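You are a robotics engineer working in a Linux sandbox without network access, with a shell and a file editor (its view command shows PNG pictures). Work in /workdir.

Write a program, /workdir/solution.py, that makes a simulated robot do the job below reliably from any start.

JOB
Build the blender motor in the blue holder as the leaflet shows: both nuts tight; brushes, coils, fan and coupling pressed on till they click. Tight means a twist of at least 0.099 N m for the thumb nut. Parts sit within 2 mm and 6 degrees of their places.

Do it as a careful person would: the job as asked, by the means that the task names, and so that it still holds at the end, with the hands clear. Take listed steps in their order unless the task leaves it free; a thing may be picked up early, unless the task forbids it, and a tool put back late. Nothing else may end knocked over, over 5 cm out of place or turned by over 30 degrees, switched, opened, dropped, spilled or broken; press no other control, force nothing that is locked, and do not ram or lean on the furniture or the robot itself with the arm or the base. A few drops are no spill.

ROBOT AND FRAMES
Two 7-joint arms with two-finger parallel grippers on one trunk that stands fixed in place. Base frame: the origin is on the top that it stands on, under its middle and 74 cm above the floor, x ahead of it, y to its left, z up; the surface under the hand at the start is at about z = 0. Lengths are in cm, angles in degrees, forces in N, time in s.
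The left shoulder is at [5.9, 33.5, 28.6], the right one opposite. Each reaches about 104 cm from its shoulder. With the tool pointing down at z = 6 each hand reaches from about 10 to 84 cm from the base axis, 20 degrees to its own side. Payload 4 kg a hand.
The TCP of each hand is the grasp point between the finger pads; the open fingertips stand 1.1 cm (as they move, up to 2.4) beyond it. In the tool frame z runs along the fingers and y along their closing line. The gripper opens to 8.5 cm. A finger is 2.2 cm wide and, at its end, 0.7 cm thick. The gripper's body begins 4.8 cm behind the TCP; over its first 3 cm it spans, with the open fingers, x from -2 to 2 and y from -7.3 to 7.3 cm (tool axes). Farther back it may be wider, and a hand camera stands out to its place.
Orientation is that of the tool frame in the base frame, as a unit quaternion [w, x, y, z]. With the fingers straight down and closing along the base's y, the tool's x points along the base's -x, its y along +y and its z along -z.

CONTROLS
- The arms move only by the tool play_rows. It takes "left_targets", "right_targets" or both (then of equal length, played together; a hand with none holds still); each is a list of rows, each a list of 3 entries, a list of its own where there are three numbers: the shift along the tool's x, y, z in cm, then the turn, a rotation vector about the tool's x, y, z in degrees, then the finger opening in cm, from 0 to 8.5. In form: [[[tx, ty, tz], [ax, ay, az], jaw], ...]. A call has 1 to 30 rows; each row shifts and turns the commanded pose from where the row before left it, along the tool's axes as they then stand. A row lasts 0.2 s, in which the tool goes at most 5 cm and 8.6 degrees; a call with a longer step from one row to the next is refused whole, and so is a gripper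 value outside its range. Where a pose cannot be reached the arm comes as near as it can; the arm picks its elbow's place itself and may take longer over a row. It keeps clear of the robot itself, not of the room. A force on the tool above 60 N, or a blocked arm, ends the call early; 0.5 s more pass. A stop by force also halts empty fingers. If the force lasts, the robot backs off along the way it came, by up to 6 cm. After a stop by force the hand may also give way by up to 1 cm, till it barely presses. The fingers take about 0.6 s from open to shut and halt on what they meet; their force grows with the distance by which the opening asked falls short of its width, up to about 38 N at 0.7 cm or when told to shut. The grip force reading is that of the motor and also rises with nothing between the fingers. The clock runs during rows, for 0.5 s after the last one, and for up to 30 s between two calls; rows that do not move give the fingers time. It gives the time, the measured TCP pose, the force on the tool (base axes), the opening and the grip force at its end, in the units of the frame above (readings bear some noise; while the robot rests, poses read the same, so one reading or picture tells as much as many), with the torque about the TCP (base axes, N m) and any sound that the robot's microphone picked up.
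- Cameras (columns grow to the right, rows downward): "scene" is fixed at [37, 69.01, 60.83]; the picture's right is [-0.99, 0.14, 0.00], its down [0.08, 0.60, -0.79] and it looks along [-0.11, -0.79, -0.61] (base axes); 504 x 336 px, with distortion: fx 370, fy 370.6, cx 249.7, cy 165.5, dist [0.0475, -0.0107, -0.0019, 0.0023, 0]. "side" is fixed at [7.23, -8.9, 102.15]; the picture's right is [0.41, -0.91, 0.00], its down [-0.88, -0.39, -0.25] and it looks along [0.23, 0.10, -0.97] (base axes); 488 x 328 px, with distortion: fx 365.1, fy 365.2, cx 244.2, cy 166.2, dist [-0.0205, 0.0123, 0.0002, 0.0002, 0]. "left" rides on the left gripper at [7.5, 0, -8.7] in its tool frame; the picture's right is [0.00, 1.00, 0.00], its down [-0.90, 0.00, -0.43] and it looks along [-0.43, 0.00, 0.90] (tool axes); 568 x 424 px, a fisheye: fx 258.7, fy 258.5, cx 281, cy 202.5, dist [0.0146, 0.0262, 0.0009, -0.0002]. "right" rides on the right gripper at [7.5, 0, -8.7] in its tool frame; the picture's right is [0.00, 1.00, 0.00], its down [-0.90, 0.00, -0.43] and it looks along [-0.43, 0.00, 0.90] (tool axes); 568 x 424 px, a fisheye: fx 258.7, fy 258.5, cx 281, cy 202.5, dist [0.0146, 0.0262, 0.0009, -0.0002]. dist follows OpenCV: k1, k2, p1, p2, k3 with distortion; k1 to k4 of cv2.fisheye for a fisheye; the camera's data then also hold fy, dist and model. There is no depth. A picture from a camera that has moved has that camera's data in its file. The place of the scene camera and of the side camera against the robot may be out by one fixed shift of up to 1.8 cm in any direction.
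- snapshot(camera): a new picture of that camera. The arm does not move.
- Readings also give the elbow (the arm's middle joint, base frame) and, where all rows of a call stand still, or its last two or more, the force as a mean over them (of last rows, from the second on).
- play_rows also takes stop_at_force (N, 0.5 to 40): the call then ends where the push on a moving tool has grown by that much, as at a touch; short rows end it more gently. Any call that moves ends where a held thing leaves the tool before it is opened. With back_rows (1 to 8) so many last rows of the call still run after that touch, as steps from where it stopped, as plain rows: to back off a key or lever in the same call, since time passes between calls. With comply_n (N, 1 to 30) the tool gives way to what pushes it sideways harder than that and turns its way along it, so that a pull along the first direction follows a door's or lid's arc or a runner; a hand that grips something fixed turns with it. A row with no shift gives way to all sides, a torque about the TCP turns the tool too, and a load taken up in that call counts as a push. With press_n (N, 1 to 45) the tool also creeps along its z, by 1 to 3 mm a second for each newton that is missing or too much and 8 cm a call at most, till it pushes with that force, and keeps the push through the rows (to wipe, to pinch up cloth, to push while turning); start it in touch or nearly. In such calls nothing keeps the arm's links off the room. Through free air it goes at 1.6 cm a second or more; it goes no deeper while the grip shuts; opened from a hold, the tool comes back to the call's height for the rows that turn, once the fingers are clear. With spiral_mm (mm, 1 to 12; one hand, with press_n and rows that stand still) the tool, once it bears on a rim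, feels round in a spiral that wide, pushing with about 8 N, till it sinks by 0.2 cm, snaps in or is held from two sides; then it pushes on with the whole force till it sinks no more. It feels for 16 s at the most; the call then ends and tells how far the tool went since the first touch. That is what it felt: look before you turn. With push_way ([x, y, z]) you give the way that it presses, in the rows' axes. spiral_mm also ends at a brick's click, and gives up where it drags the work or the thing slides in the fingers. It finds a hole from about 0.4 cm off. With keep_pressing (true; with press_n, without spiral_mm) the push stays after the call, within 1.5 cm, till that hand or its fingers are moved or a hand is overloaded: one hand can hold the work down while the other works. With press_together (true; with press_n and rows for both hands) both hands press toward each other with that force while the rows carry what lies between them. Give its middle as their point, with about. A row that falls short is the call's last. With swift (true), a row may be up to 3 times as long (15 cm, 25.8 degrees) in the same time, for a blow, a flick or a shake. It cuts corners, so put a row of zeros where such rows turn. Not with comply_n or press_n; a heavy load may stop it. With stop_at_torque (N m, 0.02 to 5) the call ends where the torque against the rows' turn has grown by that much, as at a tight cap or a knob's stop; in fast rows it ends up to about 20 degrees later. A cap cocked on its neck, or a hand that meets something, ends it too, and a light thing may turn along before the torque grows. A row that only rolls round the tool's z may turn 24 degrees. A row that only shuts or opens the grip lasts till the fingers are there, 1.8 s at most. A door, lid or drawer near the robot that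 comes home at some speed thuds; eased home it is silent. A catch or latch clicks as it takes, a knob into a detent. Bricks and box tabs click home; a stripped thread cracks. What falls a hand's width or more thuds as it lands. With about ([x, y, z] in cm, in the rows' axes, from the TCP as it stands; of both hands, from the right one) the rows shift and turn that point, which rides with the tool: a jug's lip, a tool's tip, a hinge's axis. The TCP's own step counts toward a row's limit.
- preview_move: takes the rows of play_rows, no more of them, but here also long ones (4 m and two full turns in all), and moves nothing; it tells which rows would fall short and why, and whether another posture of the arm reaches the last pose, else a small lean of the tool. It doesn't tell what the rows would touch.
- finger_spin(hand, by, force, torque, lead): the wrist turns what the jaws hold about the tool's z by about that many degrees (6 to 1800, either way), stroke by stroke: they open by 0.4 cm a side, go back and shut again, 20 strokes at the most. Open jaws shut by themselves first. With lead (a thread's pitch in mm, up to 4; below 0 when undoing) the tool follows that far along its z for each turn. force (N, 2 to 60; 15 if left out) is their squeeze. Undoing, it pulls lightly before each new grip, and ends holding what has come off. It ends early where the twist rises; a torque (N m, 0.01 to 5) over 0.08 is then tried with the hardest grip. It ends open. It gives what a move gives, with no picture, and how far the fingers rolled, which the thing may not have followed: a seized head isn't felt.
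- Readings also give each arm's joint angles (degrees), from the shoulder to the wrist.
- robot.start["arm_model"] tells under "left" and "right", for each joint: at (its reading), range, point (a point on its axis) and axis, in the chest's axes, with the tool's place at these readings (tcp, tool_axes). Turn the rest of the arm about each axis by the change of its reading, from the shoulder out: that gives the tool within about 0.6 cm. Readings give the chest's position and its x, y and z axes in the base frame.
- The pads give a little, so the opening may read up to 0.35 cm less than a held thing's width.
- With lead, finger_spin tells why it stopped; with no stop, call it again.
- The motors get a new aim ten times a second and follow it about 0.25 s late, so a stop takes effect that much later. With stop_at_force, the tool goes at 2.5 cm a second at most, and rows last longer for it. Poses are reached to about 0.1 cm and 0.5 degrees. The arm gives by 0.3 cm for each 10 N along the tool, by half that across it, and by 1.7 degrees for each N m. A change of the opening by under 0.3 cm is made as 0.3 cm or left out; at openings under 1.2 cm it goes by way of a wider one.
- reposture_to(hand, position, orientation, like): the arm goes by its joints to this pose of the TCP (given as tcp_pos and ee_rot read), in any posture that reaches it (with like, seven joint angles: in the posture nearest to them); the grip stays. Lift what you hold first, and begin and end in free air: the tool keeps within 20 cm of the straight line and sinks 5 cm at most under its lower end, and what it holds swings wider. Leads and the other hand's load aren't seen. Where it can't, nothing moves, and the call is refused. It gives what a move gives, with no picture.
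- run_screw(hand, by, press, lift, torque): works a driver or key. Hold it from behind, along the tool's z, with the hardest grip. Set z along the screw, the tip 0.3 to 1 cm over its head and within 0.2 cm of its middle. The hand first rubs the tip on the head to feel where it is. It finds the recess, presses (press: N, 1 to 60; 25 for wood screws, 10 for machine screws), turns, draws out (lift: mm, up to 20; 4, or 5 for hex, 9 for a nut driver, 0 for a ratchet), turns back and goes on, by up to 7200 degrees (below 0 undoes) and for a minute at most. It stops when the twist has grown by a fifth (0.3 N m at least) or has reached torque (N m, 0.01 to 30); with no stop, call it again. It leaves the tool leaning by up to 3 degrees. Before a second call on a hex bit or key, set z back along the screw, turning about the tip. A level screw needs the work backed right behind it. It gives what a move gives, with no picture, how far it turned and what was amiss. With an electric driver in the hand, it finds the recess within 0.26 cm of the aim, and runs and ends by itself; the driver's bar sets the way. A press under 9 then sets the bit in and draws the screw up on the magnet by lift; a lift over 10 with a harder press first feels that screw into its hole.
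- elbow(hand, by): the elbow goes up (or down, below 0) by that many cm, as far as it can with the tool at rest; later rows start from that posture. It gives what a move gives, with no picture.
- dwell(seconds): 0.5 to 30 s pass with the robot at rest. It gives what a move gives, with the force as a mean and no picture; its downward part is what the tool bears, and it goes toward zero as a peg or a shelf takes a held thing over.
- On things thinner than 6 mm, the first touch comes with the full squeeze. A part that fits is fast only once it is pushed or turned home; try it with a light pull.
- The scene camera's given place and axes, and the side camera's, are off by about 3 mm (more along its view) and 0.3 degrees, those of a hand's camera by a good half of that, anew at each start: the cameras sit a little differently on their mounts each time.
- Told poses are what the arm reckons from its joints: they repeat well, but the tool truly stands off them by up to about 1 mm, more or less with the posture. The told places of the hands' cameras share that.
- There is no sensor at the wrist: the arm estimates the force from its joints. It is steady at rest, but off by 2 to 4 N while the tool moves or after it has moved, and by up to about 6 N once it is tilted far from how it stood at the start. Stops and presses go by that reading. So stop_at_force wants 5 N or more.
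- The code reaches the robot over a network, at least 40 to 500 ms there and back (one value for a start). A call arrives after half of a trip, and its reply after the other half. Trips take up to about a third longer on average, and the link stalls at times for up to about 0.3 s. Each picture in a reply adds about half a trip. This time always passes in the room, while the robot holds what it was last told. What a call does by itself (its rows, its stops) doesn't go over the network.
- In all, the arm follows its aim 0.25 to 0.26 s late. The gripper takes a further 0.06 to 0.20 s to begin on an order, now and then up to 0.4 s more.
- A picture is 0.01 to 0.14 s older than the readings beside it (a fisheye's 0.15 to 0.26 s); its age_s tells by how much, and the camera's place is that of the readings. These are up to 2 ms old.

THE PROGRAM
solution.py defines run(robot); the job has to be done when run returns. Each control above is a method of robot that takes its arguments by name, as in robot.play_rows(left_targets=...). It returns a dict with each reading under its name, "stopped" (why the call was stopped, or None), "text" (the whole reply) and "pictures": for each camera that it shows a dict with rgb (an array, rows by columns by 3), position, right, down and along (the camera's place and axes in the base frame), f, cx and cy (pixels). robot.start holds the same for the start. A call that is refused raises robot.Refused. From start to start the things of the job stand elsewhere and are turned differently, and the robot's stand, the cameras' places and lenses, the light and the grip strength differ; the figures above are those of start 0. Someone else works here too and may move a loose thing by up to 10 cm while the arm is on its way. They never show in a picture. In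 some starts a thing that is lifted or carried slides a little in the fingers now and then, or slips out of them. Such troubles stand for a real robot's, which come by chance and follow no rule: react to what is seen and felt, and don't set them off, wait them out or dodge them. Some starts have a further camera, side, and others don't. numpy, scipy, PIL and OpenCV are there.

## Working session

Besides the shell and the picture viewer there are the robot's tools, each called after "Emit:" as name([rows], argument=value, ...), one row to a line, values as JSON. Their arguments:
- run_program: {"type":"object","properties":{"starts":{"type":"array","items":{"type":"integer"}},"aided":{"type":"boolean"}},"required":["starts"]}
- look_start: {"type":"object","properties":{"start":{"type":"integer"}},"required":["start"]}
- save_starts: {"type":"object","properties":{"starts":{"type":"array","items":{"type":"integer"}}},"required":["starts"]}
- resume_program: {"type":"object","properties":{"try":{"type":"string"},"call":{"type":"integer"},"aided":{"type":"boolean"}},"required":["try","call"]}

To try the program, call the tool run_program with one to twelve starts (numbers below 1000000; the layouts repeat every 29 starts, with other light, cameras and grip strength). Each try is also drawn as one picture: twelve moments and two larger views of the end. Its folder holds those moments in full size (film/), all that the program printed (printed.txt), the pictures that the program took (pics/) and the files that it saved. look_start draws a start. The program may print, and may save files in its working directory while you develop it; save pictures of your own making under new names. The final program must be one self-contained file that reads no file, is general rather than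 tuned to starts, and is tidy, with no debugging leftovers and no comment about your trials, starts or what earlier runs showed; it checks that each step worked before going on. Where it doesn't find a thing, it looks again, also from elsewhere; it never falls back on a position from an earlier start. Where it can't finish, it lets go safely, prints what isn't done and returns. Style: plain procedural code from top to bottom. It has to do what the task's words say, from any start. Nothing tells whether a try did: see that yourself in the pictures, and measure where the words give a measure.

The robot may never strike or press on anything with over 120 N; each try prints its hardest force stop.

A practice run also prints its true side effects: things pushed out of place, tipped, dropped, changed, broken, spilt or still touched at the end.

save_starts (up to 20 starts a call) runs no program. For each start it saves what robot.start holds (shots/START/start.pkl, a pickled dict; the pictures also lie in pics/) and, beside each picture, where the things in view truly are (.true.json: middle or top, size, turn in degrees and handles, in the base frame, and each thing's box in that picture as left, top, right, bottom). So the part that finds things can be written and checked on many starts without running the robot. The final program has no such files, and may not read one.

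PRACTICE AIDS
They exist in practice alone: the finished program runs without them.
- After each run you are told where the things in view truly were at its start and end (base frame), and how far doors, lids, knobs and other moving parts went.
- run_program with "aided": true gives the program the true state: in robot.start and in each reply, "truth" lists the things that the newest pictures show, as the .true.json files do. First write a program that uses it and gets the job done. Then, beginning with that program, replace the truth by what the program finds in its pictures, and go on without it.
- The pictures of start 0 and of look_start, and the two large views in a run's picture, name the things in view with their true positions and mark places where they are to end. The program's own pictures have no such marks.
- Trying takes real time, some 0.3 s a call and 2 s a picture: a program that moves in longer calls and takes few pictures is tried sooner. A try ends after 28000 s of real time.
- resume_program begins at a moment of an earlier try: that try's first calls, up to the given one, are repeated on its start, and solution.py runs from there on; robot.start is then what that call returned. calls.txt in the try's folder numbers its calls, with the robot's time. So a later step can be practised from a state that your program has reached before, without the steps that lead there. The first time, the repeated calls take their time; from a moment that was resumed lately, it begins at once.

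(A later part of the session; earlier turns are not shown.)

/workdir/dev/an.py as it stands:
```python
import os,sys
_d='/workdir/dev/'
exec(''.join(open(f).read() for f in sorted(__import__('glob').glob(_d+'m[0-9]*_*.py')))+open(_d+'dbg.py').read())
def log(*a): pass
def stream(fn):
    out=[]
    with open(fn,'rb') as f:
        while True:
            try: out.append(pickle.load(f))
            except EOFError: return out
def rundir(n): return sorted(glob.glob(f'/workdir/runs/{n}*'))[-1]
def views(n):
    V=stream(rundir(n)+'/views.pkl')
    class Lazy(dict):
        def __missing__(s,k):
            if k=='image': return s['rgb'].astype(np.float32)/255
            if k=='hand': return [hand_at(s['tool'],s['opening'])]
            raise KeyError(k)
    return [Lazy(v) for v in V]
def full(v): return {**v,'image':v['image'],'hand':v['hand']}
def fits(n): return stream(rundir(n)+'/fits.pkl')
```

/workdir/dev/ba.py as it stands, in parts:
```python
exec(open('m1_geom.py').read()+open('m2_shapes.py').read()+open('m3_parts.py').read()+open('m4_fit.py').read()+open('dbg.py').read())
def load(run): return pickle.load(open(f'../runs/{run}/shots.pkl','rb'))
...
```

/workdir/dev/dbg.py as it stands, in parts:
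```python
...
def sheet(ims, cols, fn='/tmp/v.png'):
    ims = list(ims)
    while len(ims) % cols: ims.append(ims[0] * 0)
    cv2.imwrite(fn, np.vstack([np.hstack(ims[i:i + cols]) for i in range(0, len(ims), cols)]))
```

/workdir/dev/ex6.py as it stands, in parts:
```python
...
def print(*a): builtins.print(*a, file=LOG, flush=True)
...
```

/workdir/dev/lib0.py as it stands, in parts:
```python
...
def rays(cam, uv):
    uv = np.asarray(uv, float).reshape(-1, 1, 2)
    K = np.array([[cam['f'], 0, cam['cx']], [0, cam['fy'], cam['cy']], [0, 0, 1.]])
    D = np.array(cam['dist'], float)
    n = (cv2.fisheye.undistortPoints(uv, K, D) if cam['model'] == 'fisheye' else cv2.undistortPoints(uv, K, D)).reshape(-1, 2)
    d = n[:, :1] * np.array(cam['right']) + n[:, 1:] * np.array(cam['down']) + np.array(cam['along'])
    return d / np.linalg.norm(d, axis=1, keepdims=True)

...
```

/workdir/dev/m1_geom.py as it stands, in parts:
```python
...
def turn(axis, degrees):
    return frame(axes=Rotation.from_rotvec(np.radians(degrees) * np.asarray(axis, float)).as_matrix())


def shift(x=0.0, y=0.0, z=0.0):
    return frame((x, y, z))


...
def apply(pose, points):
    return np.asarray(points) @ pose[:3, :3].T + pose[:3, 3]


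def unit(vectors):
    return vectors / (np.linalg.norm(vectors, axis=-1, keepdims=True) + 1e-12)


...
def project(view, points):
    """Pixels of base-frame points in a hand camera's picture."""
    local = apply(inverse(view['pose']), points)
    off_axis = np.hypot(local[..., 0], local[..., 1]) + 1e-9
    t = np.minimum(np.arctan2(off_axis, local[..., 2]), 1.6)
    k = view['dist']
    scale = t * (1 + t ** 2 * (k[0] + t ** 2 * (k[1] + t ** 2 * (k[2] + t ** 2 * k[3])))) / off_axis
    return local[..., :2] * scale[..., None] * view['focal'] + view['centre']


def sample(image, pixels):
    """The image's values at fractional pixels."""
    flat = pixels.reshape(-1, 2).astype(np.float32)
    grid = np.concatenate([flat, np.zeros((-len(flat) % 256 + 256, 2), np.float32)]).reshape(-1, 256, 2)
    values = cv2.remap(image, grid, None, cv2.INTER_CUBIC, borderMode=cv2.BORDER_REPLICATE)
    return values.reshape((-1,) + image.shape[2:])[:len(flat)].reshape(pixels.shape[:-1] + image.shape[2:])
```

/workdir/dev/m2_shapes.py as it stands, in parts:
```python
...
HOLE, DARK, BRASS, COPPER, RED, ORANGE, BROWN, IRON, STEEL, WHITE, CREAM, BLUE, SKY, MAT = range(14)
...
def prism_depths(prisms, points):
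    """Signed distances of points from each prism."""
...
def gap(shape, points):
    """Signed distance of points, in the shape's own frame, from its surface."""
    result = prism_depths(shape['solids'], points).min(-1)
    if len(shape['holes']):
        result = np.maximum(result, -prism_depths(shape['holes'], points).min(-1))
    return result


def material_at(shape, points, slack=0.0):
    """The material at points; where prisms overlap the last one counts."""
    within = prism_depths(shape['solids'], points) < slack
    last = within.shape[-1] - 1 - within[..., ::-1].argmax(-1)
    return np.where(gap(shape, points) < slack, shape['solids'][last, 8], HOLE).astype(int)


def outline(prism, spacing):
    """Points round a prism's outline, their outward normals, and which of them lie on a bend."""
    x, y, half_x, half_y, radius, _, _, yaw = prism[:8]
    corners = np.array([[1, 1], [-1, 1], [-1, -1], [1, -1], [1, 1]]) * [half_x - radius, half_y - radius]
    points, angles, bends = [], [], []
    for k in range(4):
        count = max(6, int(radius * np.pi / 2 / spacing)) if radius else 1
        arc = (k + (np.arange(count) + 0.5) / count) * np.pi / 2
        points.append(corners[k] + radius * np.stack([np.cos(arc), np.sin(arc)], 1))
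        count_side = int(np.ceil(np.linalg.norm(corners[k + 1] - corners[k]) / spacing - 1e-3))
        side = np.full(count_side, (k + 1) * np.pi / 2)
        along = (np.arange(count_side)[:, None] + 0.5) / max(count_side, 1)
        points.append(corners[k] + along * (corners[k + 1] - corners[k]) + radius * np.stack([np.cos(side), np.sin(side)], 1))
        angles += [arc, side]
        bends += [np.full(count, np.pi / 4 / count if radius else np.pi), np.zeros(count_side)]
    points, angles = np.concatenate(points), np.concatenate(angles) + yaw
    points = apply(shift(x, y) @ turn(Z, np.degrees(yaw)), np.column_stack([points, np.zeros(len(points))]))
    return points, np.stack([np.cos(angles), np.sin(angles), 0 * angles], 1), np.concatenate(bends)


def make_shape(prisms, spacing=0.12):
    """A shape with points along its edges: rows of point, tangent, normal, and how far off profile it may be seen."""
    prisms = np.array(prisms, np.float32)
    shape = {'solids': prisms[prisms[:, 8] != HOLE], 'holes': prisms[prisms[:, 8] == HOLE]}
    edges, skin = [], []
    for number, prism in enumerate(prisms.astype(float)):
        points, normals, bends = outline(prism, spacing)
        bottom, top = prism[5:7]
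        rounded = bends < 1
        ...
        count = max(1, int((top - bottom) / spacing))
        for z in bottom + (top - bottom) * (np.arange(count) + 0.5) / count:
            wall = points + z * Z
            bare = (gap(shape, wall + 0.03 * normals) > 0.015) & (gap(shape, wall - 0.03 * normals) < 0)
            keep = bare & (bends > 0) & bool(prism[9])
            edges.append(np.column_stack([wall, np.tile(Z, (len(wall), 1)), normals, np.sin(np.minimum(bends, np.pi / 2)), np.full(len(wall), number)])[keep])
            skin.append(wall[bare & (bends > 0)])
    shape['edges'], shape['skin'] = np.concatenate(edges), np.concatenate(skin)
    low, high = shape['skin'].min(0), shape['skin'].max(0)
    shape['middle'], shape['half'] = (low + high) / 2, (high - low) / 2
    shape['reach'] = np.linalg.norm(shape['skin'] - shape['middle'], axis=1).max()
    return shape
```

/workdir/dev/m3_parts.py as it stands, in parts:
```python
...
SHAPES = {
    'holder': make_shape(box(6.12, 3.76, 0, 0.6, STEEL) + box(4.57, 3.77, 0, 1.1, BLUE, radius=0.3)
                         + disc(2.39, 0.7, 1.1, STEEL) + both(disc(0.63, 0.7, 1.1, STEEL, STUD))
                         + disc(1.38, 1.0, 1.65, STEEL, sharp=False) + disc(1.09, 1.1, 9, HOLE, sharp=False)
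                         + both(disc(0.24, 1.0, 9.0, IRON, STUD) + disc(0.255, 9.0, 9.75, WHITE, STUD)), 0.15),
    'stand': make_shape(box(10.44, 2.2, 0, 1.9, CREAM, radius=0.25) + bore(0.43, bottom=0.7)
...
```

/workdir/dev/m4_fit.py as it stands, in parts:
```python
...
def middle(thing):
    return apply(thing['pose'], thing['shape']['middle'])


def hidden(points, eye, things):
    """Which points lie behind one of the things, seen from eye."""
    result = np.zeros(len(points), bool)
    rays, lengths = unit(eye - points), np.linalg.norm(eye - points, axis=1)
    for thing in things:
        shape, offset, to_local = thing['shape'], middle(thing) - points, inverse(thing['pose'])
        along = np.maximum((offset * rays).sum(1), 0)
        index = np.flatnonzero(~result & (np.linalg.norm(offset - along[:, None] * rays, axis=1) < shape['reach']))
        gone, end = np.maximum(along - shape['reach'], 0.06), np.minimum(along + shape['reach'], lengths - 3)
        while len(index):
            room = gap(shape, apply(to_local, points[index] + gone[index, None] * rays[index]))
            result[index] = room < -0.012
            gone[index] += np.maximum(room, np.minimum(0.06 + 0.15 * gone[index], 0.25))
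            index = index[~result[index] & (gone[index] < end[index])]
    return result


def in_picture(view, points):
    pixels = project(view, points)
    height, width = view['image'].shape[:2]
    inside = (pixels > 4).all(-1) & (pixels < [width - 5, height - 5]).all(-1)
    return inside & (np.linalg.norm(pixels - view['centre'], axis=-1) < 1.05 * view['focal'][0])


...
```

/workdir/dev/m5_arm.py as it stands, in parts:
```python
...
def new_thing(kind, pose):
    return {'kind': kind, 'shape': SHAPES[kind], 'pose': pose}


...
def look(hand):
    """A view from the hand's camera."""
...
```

View /tmp/v.png

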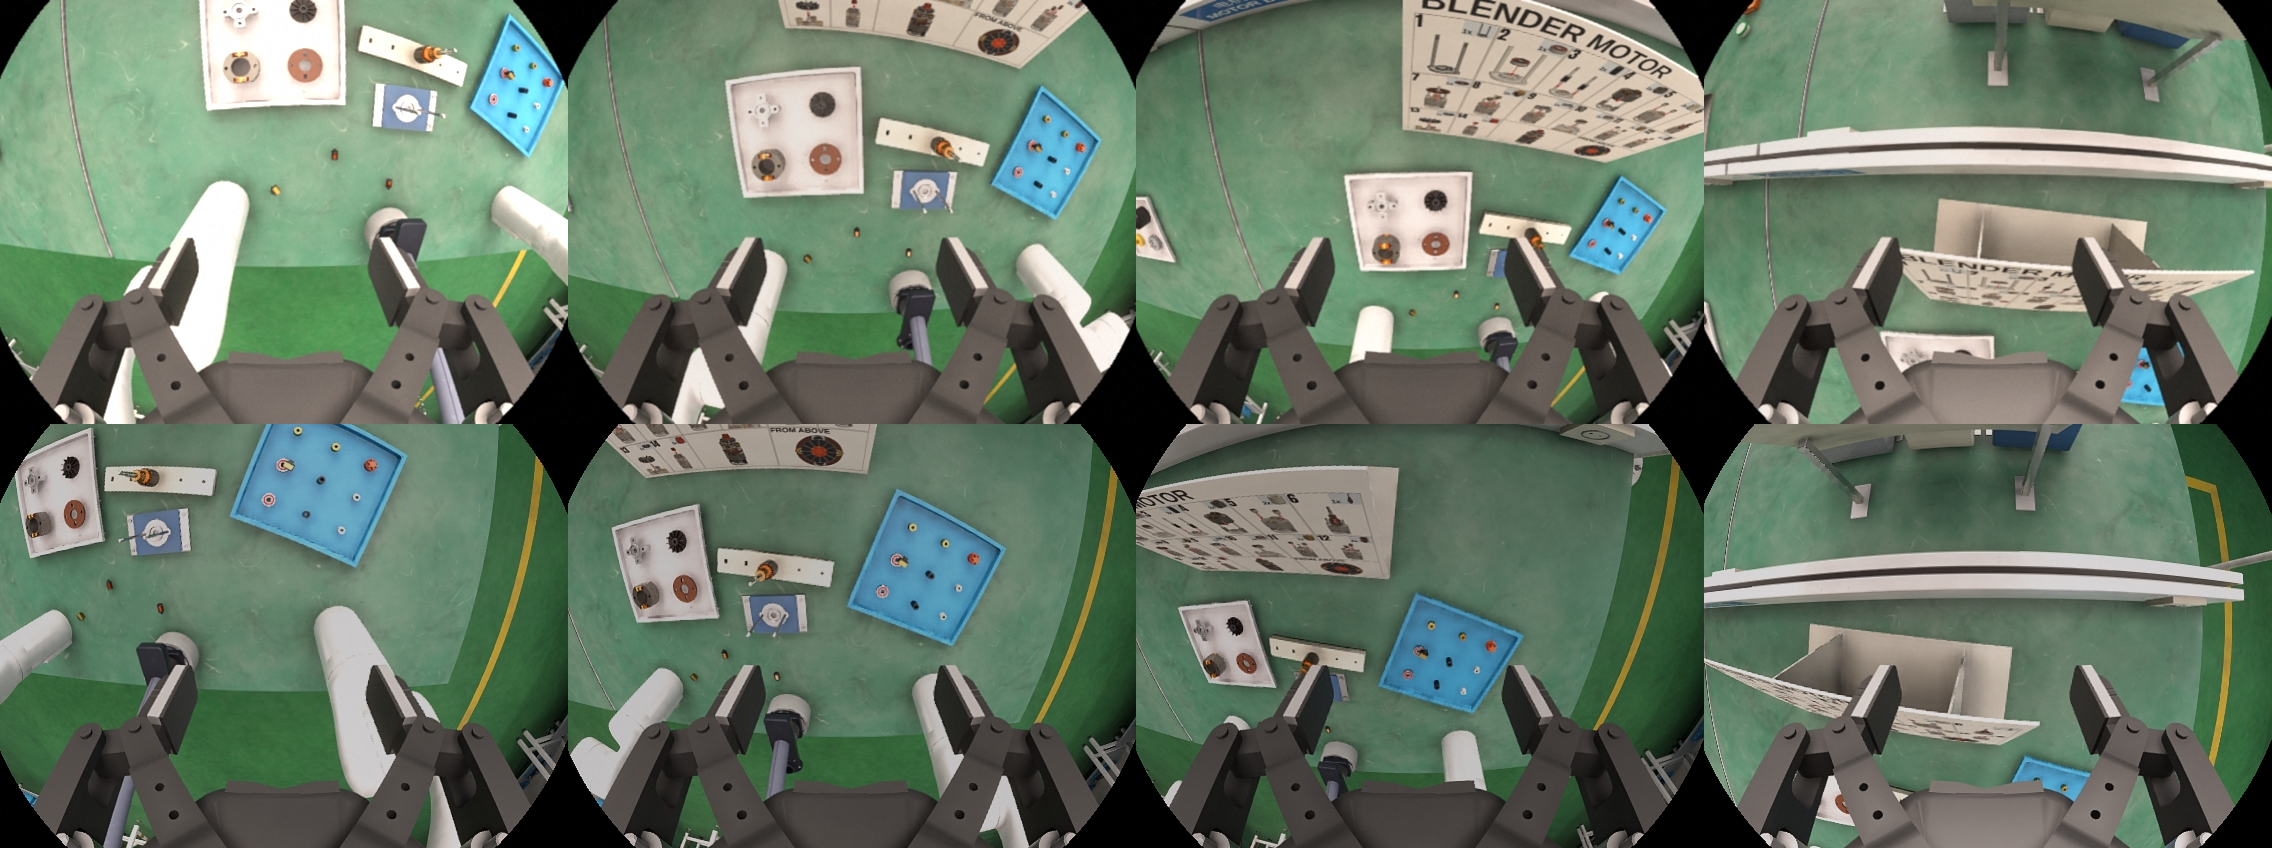

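Emit:
run_program(starts=[32,34,41,56], aided=true)

```text
start 32: the program ran to its end; ended at 53 s after 20 calls; force stops 0; side effects: none; picture: runs/022_start32/film.png
truly, at the start (base frame, cm): wound stator middle [18.6, -21.3, 2.5], turned 12.0 degrees; wound rotor middle [46.0, 2.7, 6.7], turned -3.0 degrees; brush plate middle [28.4, -19.3, 1.3], turned 12.0 degrees; bridge bracket middle [16.7, -12.0, 1.6], turned 12.0 degrees; shaft bearing middle [63.3, -13.4, 0.8], turned -2.0 degrees; long spacer middle [69.8, -13.6, 1.4], turned -2.0 degrees; short spacer middle [76.3, -13.8, 0.9], turned -2.0 degrees; shaft bearing middle [63.5, -7.2, 0.8], turned -2.0 degrees; long spacer middle [70.0, -7.4, 1.4], turned -2.0 degrees; short spacer middle [76.5, -7.6, 0.9], turned -2.0 degrees; thumb nut middle [63.7, -1.0, 1.1], turned -2.0 degrees; carbon brush middle [48.9, -22.8, 0.6], turned 102.0 degrees; choke coil middle [91.0, -7.8, 0.6], turned -54.0 degrees; thumb nut middle [70.2, -1.2, 1.1], turned -2.0 degrees; carbon brush middle [54.1, -5.4, 0.6], turned 26.0 degrees; choke coil middle [36.8, 8.7, 0.6], turned 62.0 degrees
truly, at the end (base frame, cm): wound stator middle [18.6, -21.3, 2.5], turned 12.0 degrees; wound rotor middle [46.0, 2.7, 6.7], turned -3.0 degrees; brush plate middle [28.4, -19.3, 1.3], turned 12.0 degrees; bridge bracket middle [16.7, -12.0, 1.6], turned 12.0 degrees; shaft bearing middle [63.3, -13.4, 0.8], turned -2.0 degrees; long spacer middle [69.8, -13.6, 1.4], turned -2.0 degrees; short spacer middle [76.3, -13.8, 0.9], turned -2.0 degrees; shaft bearing middle [63.5, -7.2, 0.8], turned -2.0 degrees; long spacer middle [70.0, -7.4, 1.4], turned -2.0 degrees; short spacer middle [76.5,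 -7.6, 0.9], turned -2.0 degrees; thumb nut middle [63.7, -1.0, 1.1], turned -2.0 degrees; carbon brush middle [48.9, -22.8, 0.6], turned 102.0 degrees; choke coil middle [91.0, -7.8, 0.6], turned -54.0 degrees; thumb nut middle [70.2, -1.2, 1.1], turned -2.0 degrees; carbon brush middle [54.1, -5.4, 0.6], turned 26.0 degrees; choke coil middle [36.8, 8.7, 0.6], turned 62.0 degrees

start 34: the program ran to its end; ended at 56 s after 20 calls; force stops 0; side effects: none; picture: runs/022_start34/film.png
truly, at the start (base frame, cm): wound stator middle [81.7, 10.9, 2.5], turned -165.0 degrees; wound rotor middle [50.4, -9.8, 6.7], turned -167.0 degrees; brush plate middle [72.0, 8.3, 1.3], turned -165.0 degrees; bridge bracket middle [84.1, 1.7, 1.6], turned -165.0 degrees; shaft bearing middle [29.8, 10.1, 0.8], turned 174.0 degrees; long spacer middle [23.4, 10.7, 1.4], turned 174.0 degrees; short spacer middle [16.9, 11.4, 0.9], turned 174.0 degrees; shaft bearing middle [29.2, 3.9, 0.8], turned 174.0 degrees; long spacer middle [22.7, 4.6, 1.4], turned 174.0 degrees; short spacer middle [16.3, 5.2, 0.9], turned 174.0 degrees; thumb nut middle [28.6, -2.3, 1.1], turned 174.0 degrees; carbon brush middle [70.4, 1.0, 1.0], turned 96.0 degrees; choke coil middle [20.4, -1.3, 1.0], turned 10.0 degrees; thumb nut middle [22.1, -1.6, 1.1], turned 174.0 degrees; carbon brush middle [66.8, 9.3, 1.2], turned 105.0 degrees; choke coil middle [21.5, -17.4, 0.6], turned -100.0 degrees
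truly, at the end (base frame, cm): wound stator middle [81.7, 10.9, 2.5], turned -165.0 degrees; wound rotor middle [50.4, -9.8, 6.7], turned -167.0 degrees; brush plate middle [72.0, 8.3, 1.3], turned -165.0 degrees; bridge bracket middle [84.1, 1.7, 1.6], turned -165.0 degrees; shaft bearing middle [29.8, 10.1, 0.8], turned 174.0 degrees; long spacer middle [23.4, 10.7, 1.4], turned 174.0 degrees; short spacer middle [16.9, 11.4, 0.9], turned 174.0 degrees; shaft bearing middle [29.2, 3.9, 0.8], turned 174.0 degrees; long spacer middle [22.7, 4.6, 1.4], turned 174.0 degrees; short spacer middle [16.3, 5.2, 0.9], turned 174.0 degrees; thumb nut middle [28.6, -2.3, 1.1], turned 174.0 degrees; carbon brush middle [70.4, 1.0, 1.0], turned 96.0 degrees; choke coil middle [20.4, -1.3, 1.0], turned 10.0 degrees; thumb nut middle [22.1, -1.6, 1.1], turned 174.0 degrees; carbon brush middle [66.8, 9.3, 1.2], turned 105.0 degrees; choke coil middle [21.5, -17.4, 0.6], turned -100.0 degrees

start 41: the program ran to its end; ended at 63 s after 20 calls; force stops 0; side effects: none; picture: runs/022_start41/film.png
truly, at the start (base frame, cm): wound stator middle [20.4, 22.4, 2.5], turned -88.0 degrees; wound rotor middle [35.9, -9.3, 6.7], turned -98.0 degrees; brush plate middle [20.8, 12.5, 1.3], turned -88.0 degrees; bridge bracket middle [29.9, 22.9, 1.6], turned -88.0 degrees; shaft bearing middle [17.4, -32.3, 0.8], turned -91.0 degrees; long spacer middle [17.3, -38.8, 1.4], turned -91.0 degrees; short spacer middle [17.3, -45.3, 0.9], turned -91.0 degrees; shaft bearing middle [23.6, -32.4, 0.8], turned -91.0 degrees; long spacer middle [23.5, -38.9, 1.4], turned -91.0 degrees; short spacer middle [23.5, -45.4, 0.9], turned -91.0 degrees; thumb nut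 middle [29.8, -32.5, 1.1], turned -91.0 degrees; carbon brush middle [12.7, 25.7, 0.8], turned 168.0 degrees; choke coil middle [22.0, -32.7, 1.0], turned 179.0 degrees; thumb nut middle [29.7, -39.0, 1.1], turned -91.0 degrees; carbon brush middle [39.5, 23.7, 0.6], turned -17.0 degrees; choke coil middle [30.7, -30.2, 1.0], turned 161.0 degrees
truly, at the end (base frame, cm): wound stator middle [20.4, 22.4, 2.5], turned -88.0 degrees; wound rotor middle [35.9, -9.3, 6.7], turned -98.0 degrees; brush plate middle [20.8, 12.5, 1.3], turned -88.0 degrees; bridge bracket middle [29.9, 22.9, 1.6], turned -88.0 degrees; shaft bearing middle [17.4, -32.3, 0.8], turned -91.0 degrees; long spacer middle [17.3, -38.8, 1.4], turned -91.0 degrees; short spacer middle [17.3, -45.3, 0.9], turned -91.0 degrees; shaft bearing middle [23.6, -32.4, 0.8], turned -91.0 degrees; long spacer middle [23.5, -38.9, 1.4], turned -91.0 degrees; short spacer middle [23.5, -45.4, 0.9], turned -91.0 degrees; thumb nut middle [29.8, -32.5, 1.1], turned -91.0 degrees; carbon brush middle [12.7, 25.7, 0.8], turned 168.0 degrees; choke coil middle [22.0, -32.7, 1.0], turned 179.0 degrees; thumb nut middle [29.7, -39.0, 1.1], turned -91.0 degrees; carbon brush middle [39.5, 23.7, 0.6], turned -17.0 degrees; choke coil middle [30.7, -30.2, 1.0], turned 161.0 degrees

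start 56: the program ran to its end; ended at 56 s after 20 calls; force stops 0; side effects: none; picture: runs/022_start56/film.png
truly, at the start (base frame, cm): wound stator middle [79.5, 3.5, 2.5], turned 180.0 degrees; wound rotor middle [50.8, -9.8, 6.7], turned 176.0 degrees; brush plate middle [69.5, 3.5, 1.3], turned 180.0 degrees; bridge bracket middle [79.5, -6.0, 1.6], turned 180.0 degrees; shaft bearing middle [29.6, 5.6, 0.8], turned -175.0 degrees; long spacer middle [23.1, 4.9, 1.4], turned -175.0 degrees; short spacer middle [16.6, 4.3, 0.9], turned -175.0 degrees; shaft bearing middle [30.1, -0.6, 0.8], turned -175.0 degrees; long spacer middle [23.7, -1.2, 1.4], turned -175.0 degrees; short spacer middle [17.2, -1.8, 0.9], turned -175.0 degrees; thumb nut middle [30.7, -6.8, 1.1], turned -175.0 degrees; carbon brush middle [88.0, -2.7, 0.6], turned -112.0 degrees; choke coil middle [72.2, 8.1, 1.0], turned 55.0 degrees; thumb nut middle [24.3, -7.4, 1.1], turned -175.0 degrees; carbon brush middle [86.1, -14.5, 0.6], turned -31.0 degrees; choke coil middle [22.9, -16.3, 0.6], turned 166.0 degrees
truly, at the end (base frame, cm): wound stator middle [79.5, 3.5, 2.5], turned 180.0 degrees; wound rotor middle [50.8, -9.8, 6.7], turned 176.0 degrees; brush plate middle [69.5, 3.5, 1.3], turned 180.0 degrees; bridge bracket middle [79.5, -6.0, 1.6], turned 180.0 degrees; shaft bearing middle [29.6, 5.6, 0.8], turned -175.0 degrees; long spacer middle [23.1, 4.9, 1.4], turned -175.0 degrees; short spacer middle [16.6, 4.3, 0.9], turned -175.0 degrees; shaft bearing middle [30.1, -0.6, 0.8], turned -175.0 degrees; long spacer middle [23.7, -1.2, 1.4], turned -175.0 degrees; short spacer middle [17.2, -1.8, 0.9], turned -175.0 degrees; thumb nut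 middle [30.7, -6.8, 1.1], turned -175.0 degrees; carbon brush middle [88.0, -2.7, 0.6], turned -112.0 degrees; choke coil middle [72.2, 8.1, 1.0], turned 55.0 degrees; thumb nut middle [24.3, -7.4, 1.1], turned -175.0 degrees; carbon brush middle [86.1, -14.5, 0.6], turned -31.0 degrees; choke coil middle [22.9, -16.3, 0.6], turned 166.0 degrees
```

```bash
cd /workdir/dev; ls ../runs | tail -5; python3 - <<'E'
exec(open('an.py').read())
sheet([cv2.resize(v['rgb'][:,:,::-1],None,fx=0.8,fy=0.8,interpolation=cv2.INTER_AREA) for n in ('022_start32','022_start56') for v in views(n)],4)
E
```

```text
021_start29
022_start32
022_start34
022_start41
022_start56
```

View /tmp/v.png

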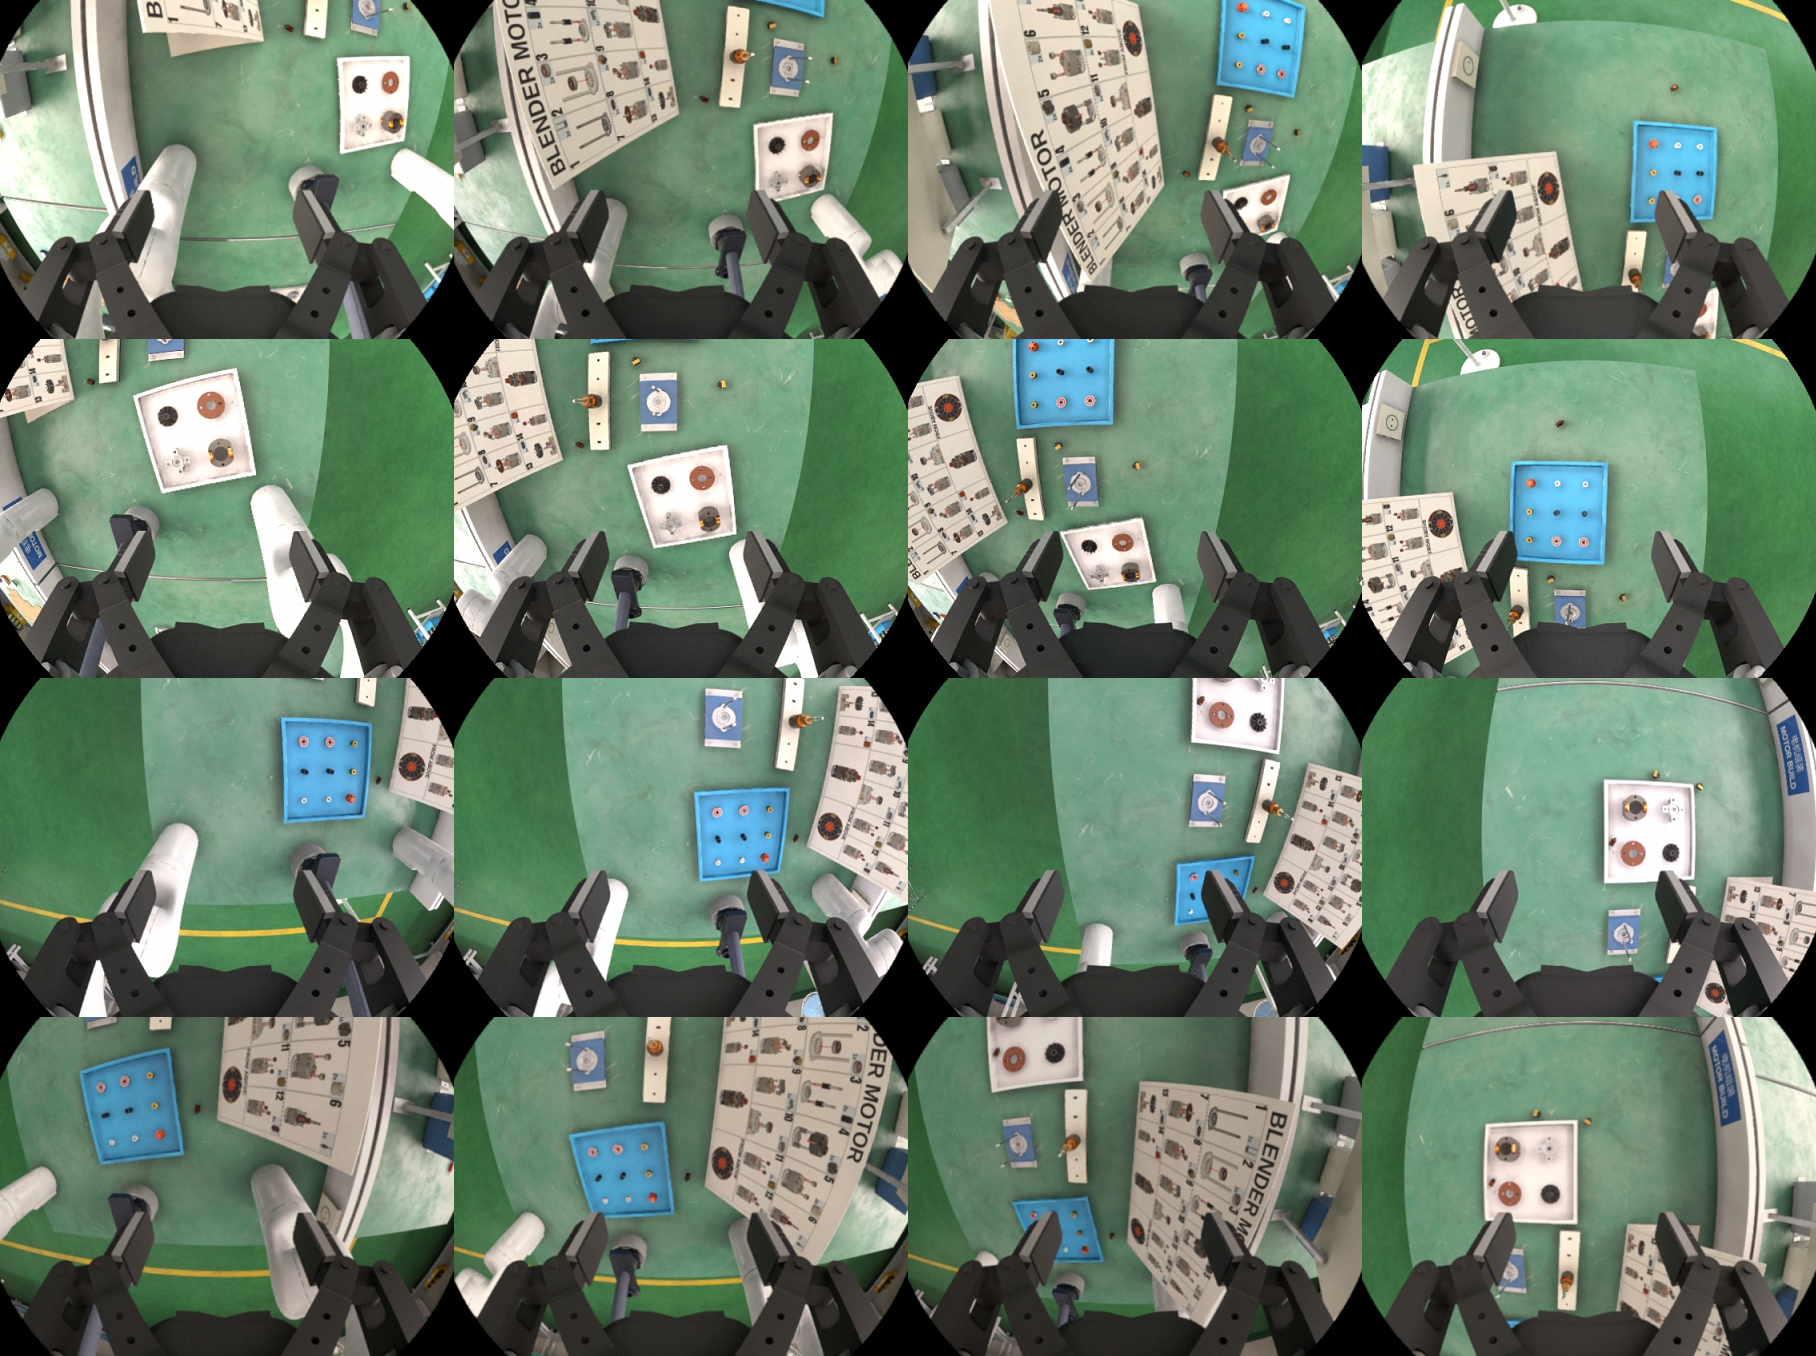

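```bash
cd /workdir/dev; python3 - <<'E'
s=open('m2_shapes.py').read()
a=s.index("def make_shape")
s=s[:a]+'''def faces(shape, prism, spacing):
    """Points spread evenly over the bare faces of one of a shape's prisms: rows of point, normal and material."""
    x, y, half_x, half_y, _, bottom, top, yaw = prism[:8]
    across, along, up = (np.linspace(low, high, 2 * int((high - low) / spacing + 0.6) + 1)[1::2]
                         for low, high in ((-half_x, half_x), (-half_y, half_y), (bottom, top)))
    grid = apply(shift(x, y) @ turn(Z, np.degrees(yaw)), np.stack(np.meshgrid(across, along, [0]), -1).reshape(-1, 3))
    grid = grid[prism_depths(prism[None], grid + Z * (bottom + top) / 2)[:, 0] < 0]
    rim, outward, _ = outline(prism, spacing, 1)
    points = np.concatenate([grid + top * Z, grid + bottom * Z] + [rim + z * Z for z in up])
    normals = np.concatenate([0 * grid + Z, 0 * grid - Z] + [outward] * len(up)) * (-1 if prism[8] == HOLE else 1)
    material = material_at(shape, points - 0.02 * normals)
    keep = (gap(shape, points + 0.02 * normals) > 0) & (material != HOLE) & ((material == prism[8]) | (prism[8] == HOLE))
    return np.column_stack([points, normals, material])[keep]


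'''+s[a:]
s=s.replace("def outline(prism, spacing):","def outline(prism, spacing, fewest=6):")
s=s.replace("count = max(6, int(radius * np.pi / 2 / spacing)) if radius else 1","count = max(fewest, int(radius * np.pi / 2 / spacing + 0.5)) if radius else 1")
s=s.replace("    low, high = shape['skin']","    shape['faces'] = np.concatenate([faces(shape, prism, 1.5 * spacing) for prism in prisms.astype(float)])\n    low, high = shape['skin']")
open('m2_shapes.py','w').write(s)
s=open('m1_geom.py').read()
s=s.replace('''def sample(''','''def rays(view, pixels):
    """The base-frame directions in which pixels look."""
    local, t, k = (pixels - view['centre']) / view['focal'], np.linspace(0, 1.6, 200), view['dist']
    radius = np.linalg.norm(local, axis=-1, keepdims=True)
    t = np.interp(radius, t * np.polyval([k[3], k[2], k[1], k[0], 1], t ** 2), t)
    return np.concatenate([unit(local) * np.sin(t), np.cos(t)], -1) @ view['pose'][:3, :3].T


def sample(''')
s=s.replace("scale = t * (1 + t ** 2 * (k[0] + t ** 2 * (k[1] + t ** 2 * (k[2] + t ** 2 * k[3])))) / off_axis","scale = t * np.polyval([k[3], k[2], k[1], k[0], 1], t ** 2) / off_axis")
open('m1_geom.py','w').write(s)
s=open('m4_fit.py').read()
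s=s.replace("rays, lengths = unit(eye","ways, lengths = unit(eye").replace("(offset * rays)","(offset * ways)").replace("* rays, axis","* ways, axis").replace("* rays[index]","* ways[index]")
open('m4_fit.py','w').write(s)
E
cat >> an.py <<'E'
def survey(n):
    V=[full(v) for v in views(n)]; T,M=pickle.load(open(rundir(n)+'/truth.pkl','rb'))
    for v in V: v['pose']=v['tool']@M[v['side']]
    return V
NAMES={'wound stator':'stator','wound rotor':'rotor','brush plate':'plate','bridge bracket':'bridge','shaft bearing':'bearing','long spacer':'long spacer','short spacer':'short spacer','thumb nut':'nut','carbon brush':'brush','choke coil':'coil'}
def truth(start):
    out=[]
    for f in sorted(glob.glob(f'/workdir/shots/{start%29}/pics/*.true.json')):
        d=json.load(open(f)); d=d if isinstance(d,list) else d['things']
        for t in d:
            if t['name'] in NAMES and not any(t['name']==u['name'] and t['centre']==u['centre'] for u in out): out.append(t)
    return out
def true_things(start):
    T=truth(start); tp=lambda t: shift(t['centre'][0],t['centre'][1],t['foot_top_z'][0])@turn(Z,t['yaw'])
    out=[new_thing(NAMES[t['name']],tp(t)) for t in T if NAMES[t['name']] not in('brush','coil')]
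    g=lambda k:[t['pose'] for t in out if t['kind']==k]
    WT=g('stator')[0]@shift(5,4.75,-0.4); L=g('long spacer'); BT=max(L,key=lambda p:p[:3,3]@L[0][:3,1])@shift(z=-0.4)
    return out+[new_thing('white tray',WT),new_thing('blue tray',BT),new_thing('stand',g('rotor')[0]@shift(z=-0.7)),new_thing('fan',WT@shift(5,4.75,0.4)),new_thing('coupling',BT@shift(6.45,6.15,0.4))]
MN='HOLE DARK BRASS COPPER RED ORANGE BROWN IRON STEEL WHITE CREAM BLUE SKY MAT'.split()
E
cat > c1.py <<'E'
import time; t0=time.time()
exec(open('an.py').read()); print('load',time.time()-t0,{k:len(s['faces']) for k,s in SHAPES.items()})
def matcol(view):
    px=np.stack(np.meshgrid(np.arange(20,548,8),np.arange(4,260,8)),-1).reshape(-1,2); way=rays(view,px); eye=view['pose'][:3,3]
    spot=eye+way*(eye[2]/np.maximum(-way[:,2:],1e-3)); c=view['image'][px[:,1],px[:,0]]
    ok=(spot[:,0]>0)&(spot[:,0]<100)&(abs(spot[:,1])<28)&(c[:,1]>1.12*c[:,0])&(c[:,1]>1.05*c[:,2])
    return np.median(c[ok],0),ok.sum()
def collect(V,things_of):
    out=[]
    for v in V:
        m,n=matcol(v); things=things_of(v); eye=v['pose'][:3,3]
        for t in things:
            if t['kind'] in('trunk','leaflet','brush','coil'): continue
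            F=t['shape']['faces']; p=apply(t['pose'],F[:,:3]); nn=F[:,3:6]@t['pose'][:3,:3].T
            k=((unit(eye-p)*nn).sum(1)>np.random.rand(len(p))+0.2)&in_picture(v,p)&(np.random.rand(len(p))<300/len(p))
            k[k]=~hidden(p[k],eye,things+v['hand'])
            c=sample(v['image'],project(v,p[k]))
            out+=[(t['kind'],int(a),b,m,np.linalg.norm(middle(t)-eye)) for a,b in zip(F[k,6],c)]
    return out
if __name__=='__main__':
    D=[]
    for n,s in (('021',29),('022_start32',32),('022_start34',34),('022_start41',41),('022_start56',56)):
        V=survey(n); T=true_things(s); D+=collect(V,lambda v:T)
        for v in V[::2]: m,k=matcol(v); print(s,v['side'],(m/m[1]).round(2)[[0,2]],m[1].round(2),k,end=' | ')
        print()
    for n in ('013','014','020'):
        V=[full(v) for v in views(n)][::2]; D+=collect(V,lambda v:[new_thing(k,p) for k,p in v['things']])
    pickle.dump(D,open('/tmp/col.pkl','wb'))
E
python3 c1.py; cat > c2.py <<'E'
exec(open('an.py').read())
D=pickle.load(open('/tmp/col.pkl','rb'))
K=np.array([d[0] for d in D]); M=np.array([d[1] for d in D]); C=np.array([d[2] for d in D]); W=np.array([d[3] for d in D]); R=np.array([d[4] for d in D])
def feat(c):
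    b=c.mean(-1); return np.stack([np.log(b+0.03),(c[...,0]-c[...,1])/(b+0.1),(c[...,2]-c[...,1])/(b+0.1)],-1)
F=feat(np.clip(C,0,1)/W[:,1:2]*0.55); G=feat(np.clip(C,0,1)/W*[0.38,0.55,0.45])
q=lambda f:(np.median(f,0).round(2),((np.percentile(f,84,0)-np.percentile(f,16,0))/2).round(2))
for m in range(1,14):
    for k in sorted(set(K[M==m])):
        print(MN[m].ljust(6),k.ljust(12),end=' ')
        for sel in (R<22,R>35):
            i=(M==m)&(K==k)&sel
            if i.sum()>15: print(*q(F[i]),end=' | ')
        print()
E
python3 c2.py
```

```text
load 0.61643385887146 {'holder': 5491, 'stand': 3207, 'blue tray': 3571, 'white tray': 3571, 'leaflet': 1924, 'trunk': 3023, 'bearing': 432, 'long spacer': 364, 'short spacer': 216, 'stator': 3880, 'rotor': 2126, 'plate': 1720, 'brush': 450, 'bridge': 2682, 'nut': 296, 'coil': 290, 'fan': 2720, 'coupling': 764}
29 left [0.79 0.8 ] 0.7 584 | 29 left [0.79 0.8 ] 0.52 256 | 29 right [0.75 0.81] 0.49 602 | 29 right [0.77 0.81] 0.38 482 | 
32 left [0.76 0.78] 0.61 654 | 32 left [0.76 0.78] 0.53 486 | 32 right [0.78 0.81] 0.63 532 | 32 right [0.76 0.8 ] 0.56 561 | 
34 left [0.76 0.92] 0.64 580 | 34 left [0.75 0.91] 0.64 704 | 34 right [0.71 0.94] 0.5 586 | 34 right [0.69 0.92] 0.45 585 | 
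41 left [0.72 0.85] 0.53 570 | 41 left [0.77 0.86] 0.45 641 | 41 right [0.71 0.85] 0.58 682 | 41 right [0.73 0.87] 0.44 484 | 
56 left [0.77 0.86] 0.6 629 | 56 left [0.75 0.85] 0.62 666 | 56 right [0.75 0.81] 0.46 589 | 56 right [0.73 0.79] 0.47 646 | 
DARK   fan          [-1.61 -0.    0.02] [0.52 0.02 0.03] | [-1.31  0.03  0.01] [0.45 0.05 0.05] | 
DARK   long spacer  [-1.6  -0.08  0.11] [0.46 0.16 0.11] | [-1.17 -0.38  0.23] [0.56 0.15 0.09] | 
BRASS  nut          [-0.71  0.14 -0.38] [0.46 0.33 0.14] | [-0.55 -0.01 -0.21] [0.37 0.23 0.2 ] | 
BRASS  rotor        [-0.99  0.29 -0.33] [0.37 0.13 0.05] | [-0.78  0.33 -0.31] [0.33 0.14 0.08] | 
COPPER rotor        [-0.84  0.53 -0.37] [0.28 0.28 0.14] | [-0.88  0.45 -0.31] [0.3  0.26 0.12] | 
COPPER stator       [-0.84  0.33 -0.37] [0.42 0.24 0.21] | [-0.67  0.27 -0.27] [0.38 0.19 0.17] | 
RED    bearing      [-0.67  0.52  0.02] [0.4  0.29 0.02] | [-0.4   0.25  0.03] [0.15 0.15 0.06] | 
ORANGE coupling     [-0.82  0.59 -0.2 ] [0.33 0.23 0.12] | [-0.66  0.5  -0.09] [0.31 0.35 0.17] | 
BROWN  plate        [-1.05  0.37 -0.13] [0.24 0.12 0.05] | [-0.8   0.39 -0.14] [0.12 0.12 0.06] | 
IRON   holder       [-0.86 -0.11  0.01] [0.37 0.11 0.12] | 
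IRON   rotor        [-1.33  0.02 -0.1 ] [0.29 0.16 0.05] | [-1.29  0.07 -0.12] [0.33 0.18 0.08] | 
IRON   stator       [-1.05  0.02 -0.03] [0.36 0.08 0.06] | [-0.76  0.09 -0.07] [0.34 0.05 0.04] | 
STEEL  bearing      [-0.51  0.04  0.01] [0.41 0.16 0.05] | [-0.43  0.17  0.06] [0.22 0.21 0.08] | 
STEEL  bridge       [-0.46 -0.01  0.02] [0.32 0.01 0.02] | [-0.23  0.01  0.  ] [0.15 0.03 0.03] | 
STEEL  holder       [-0.15 -0.01  0.02] [0.16 0.01 0.02] | [-0.27 -0.01  0.01] [0.14 0.02 0.02] | 
STEEL  rotor        [-0.85 -0.09 -0.03] [0.38 0.12 0.07] | [-0.76 -0.02 -0.1 ] [0.25 0.12 0.07] | 
WHITE  holder       
WHITE  short spacer [-0.27 -0.   -0.02] [0.34 0.03 0.04] | [-0.23 -0.1   0.05] [0.17 0.11 0.08] | 
WHITE  white tray   [-0.11  0.01  0.  ] [0.16 0.01 0.02] | [-0.11  0.01 -0.  ] [0.14 0.03 0.03] | 
CREAM  stand        [-0.01  0.01 -0.05] [0.19 0.01 0.02] | [-0.15  0.02 -0.06] [0.17 0.04 0.04] | 
BLUE   holder       [-0.67 -0.19  0.26] [0.1  0.03 0.04] | [-0.61 -0.18  0.23] [0.08 0.05 0.06] | 
SKY    blue tray    [-0.47 -0.49  0.26] [0.15 0.04 0.04] | [-0.45 -0.45  0.24] [0.14 0.05 0.05] | 
```

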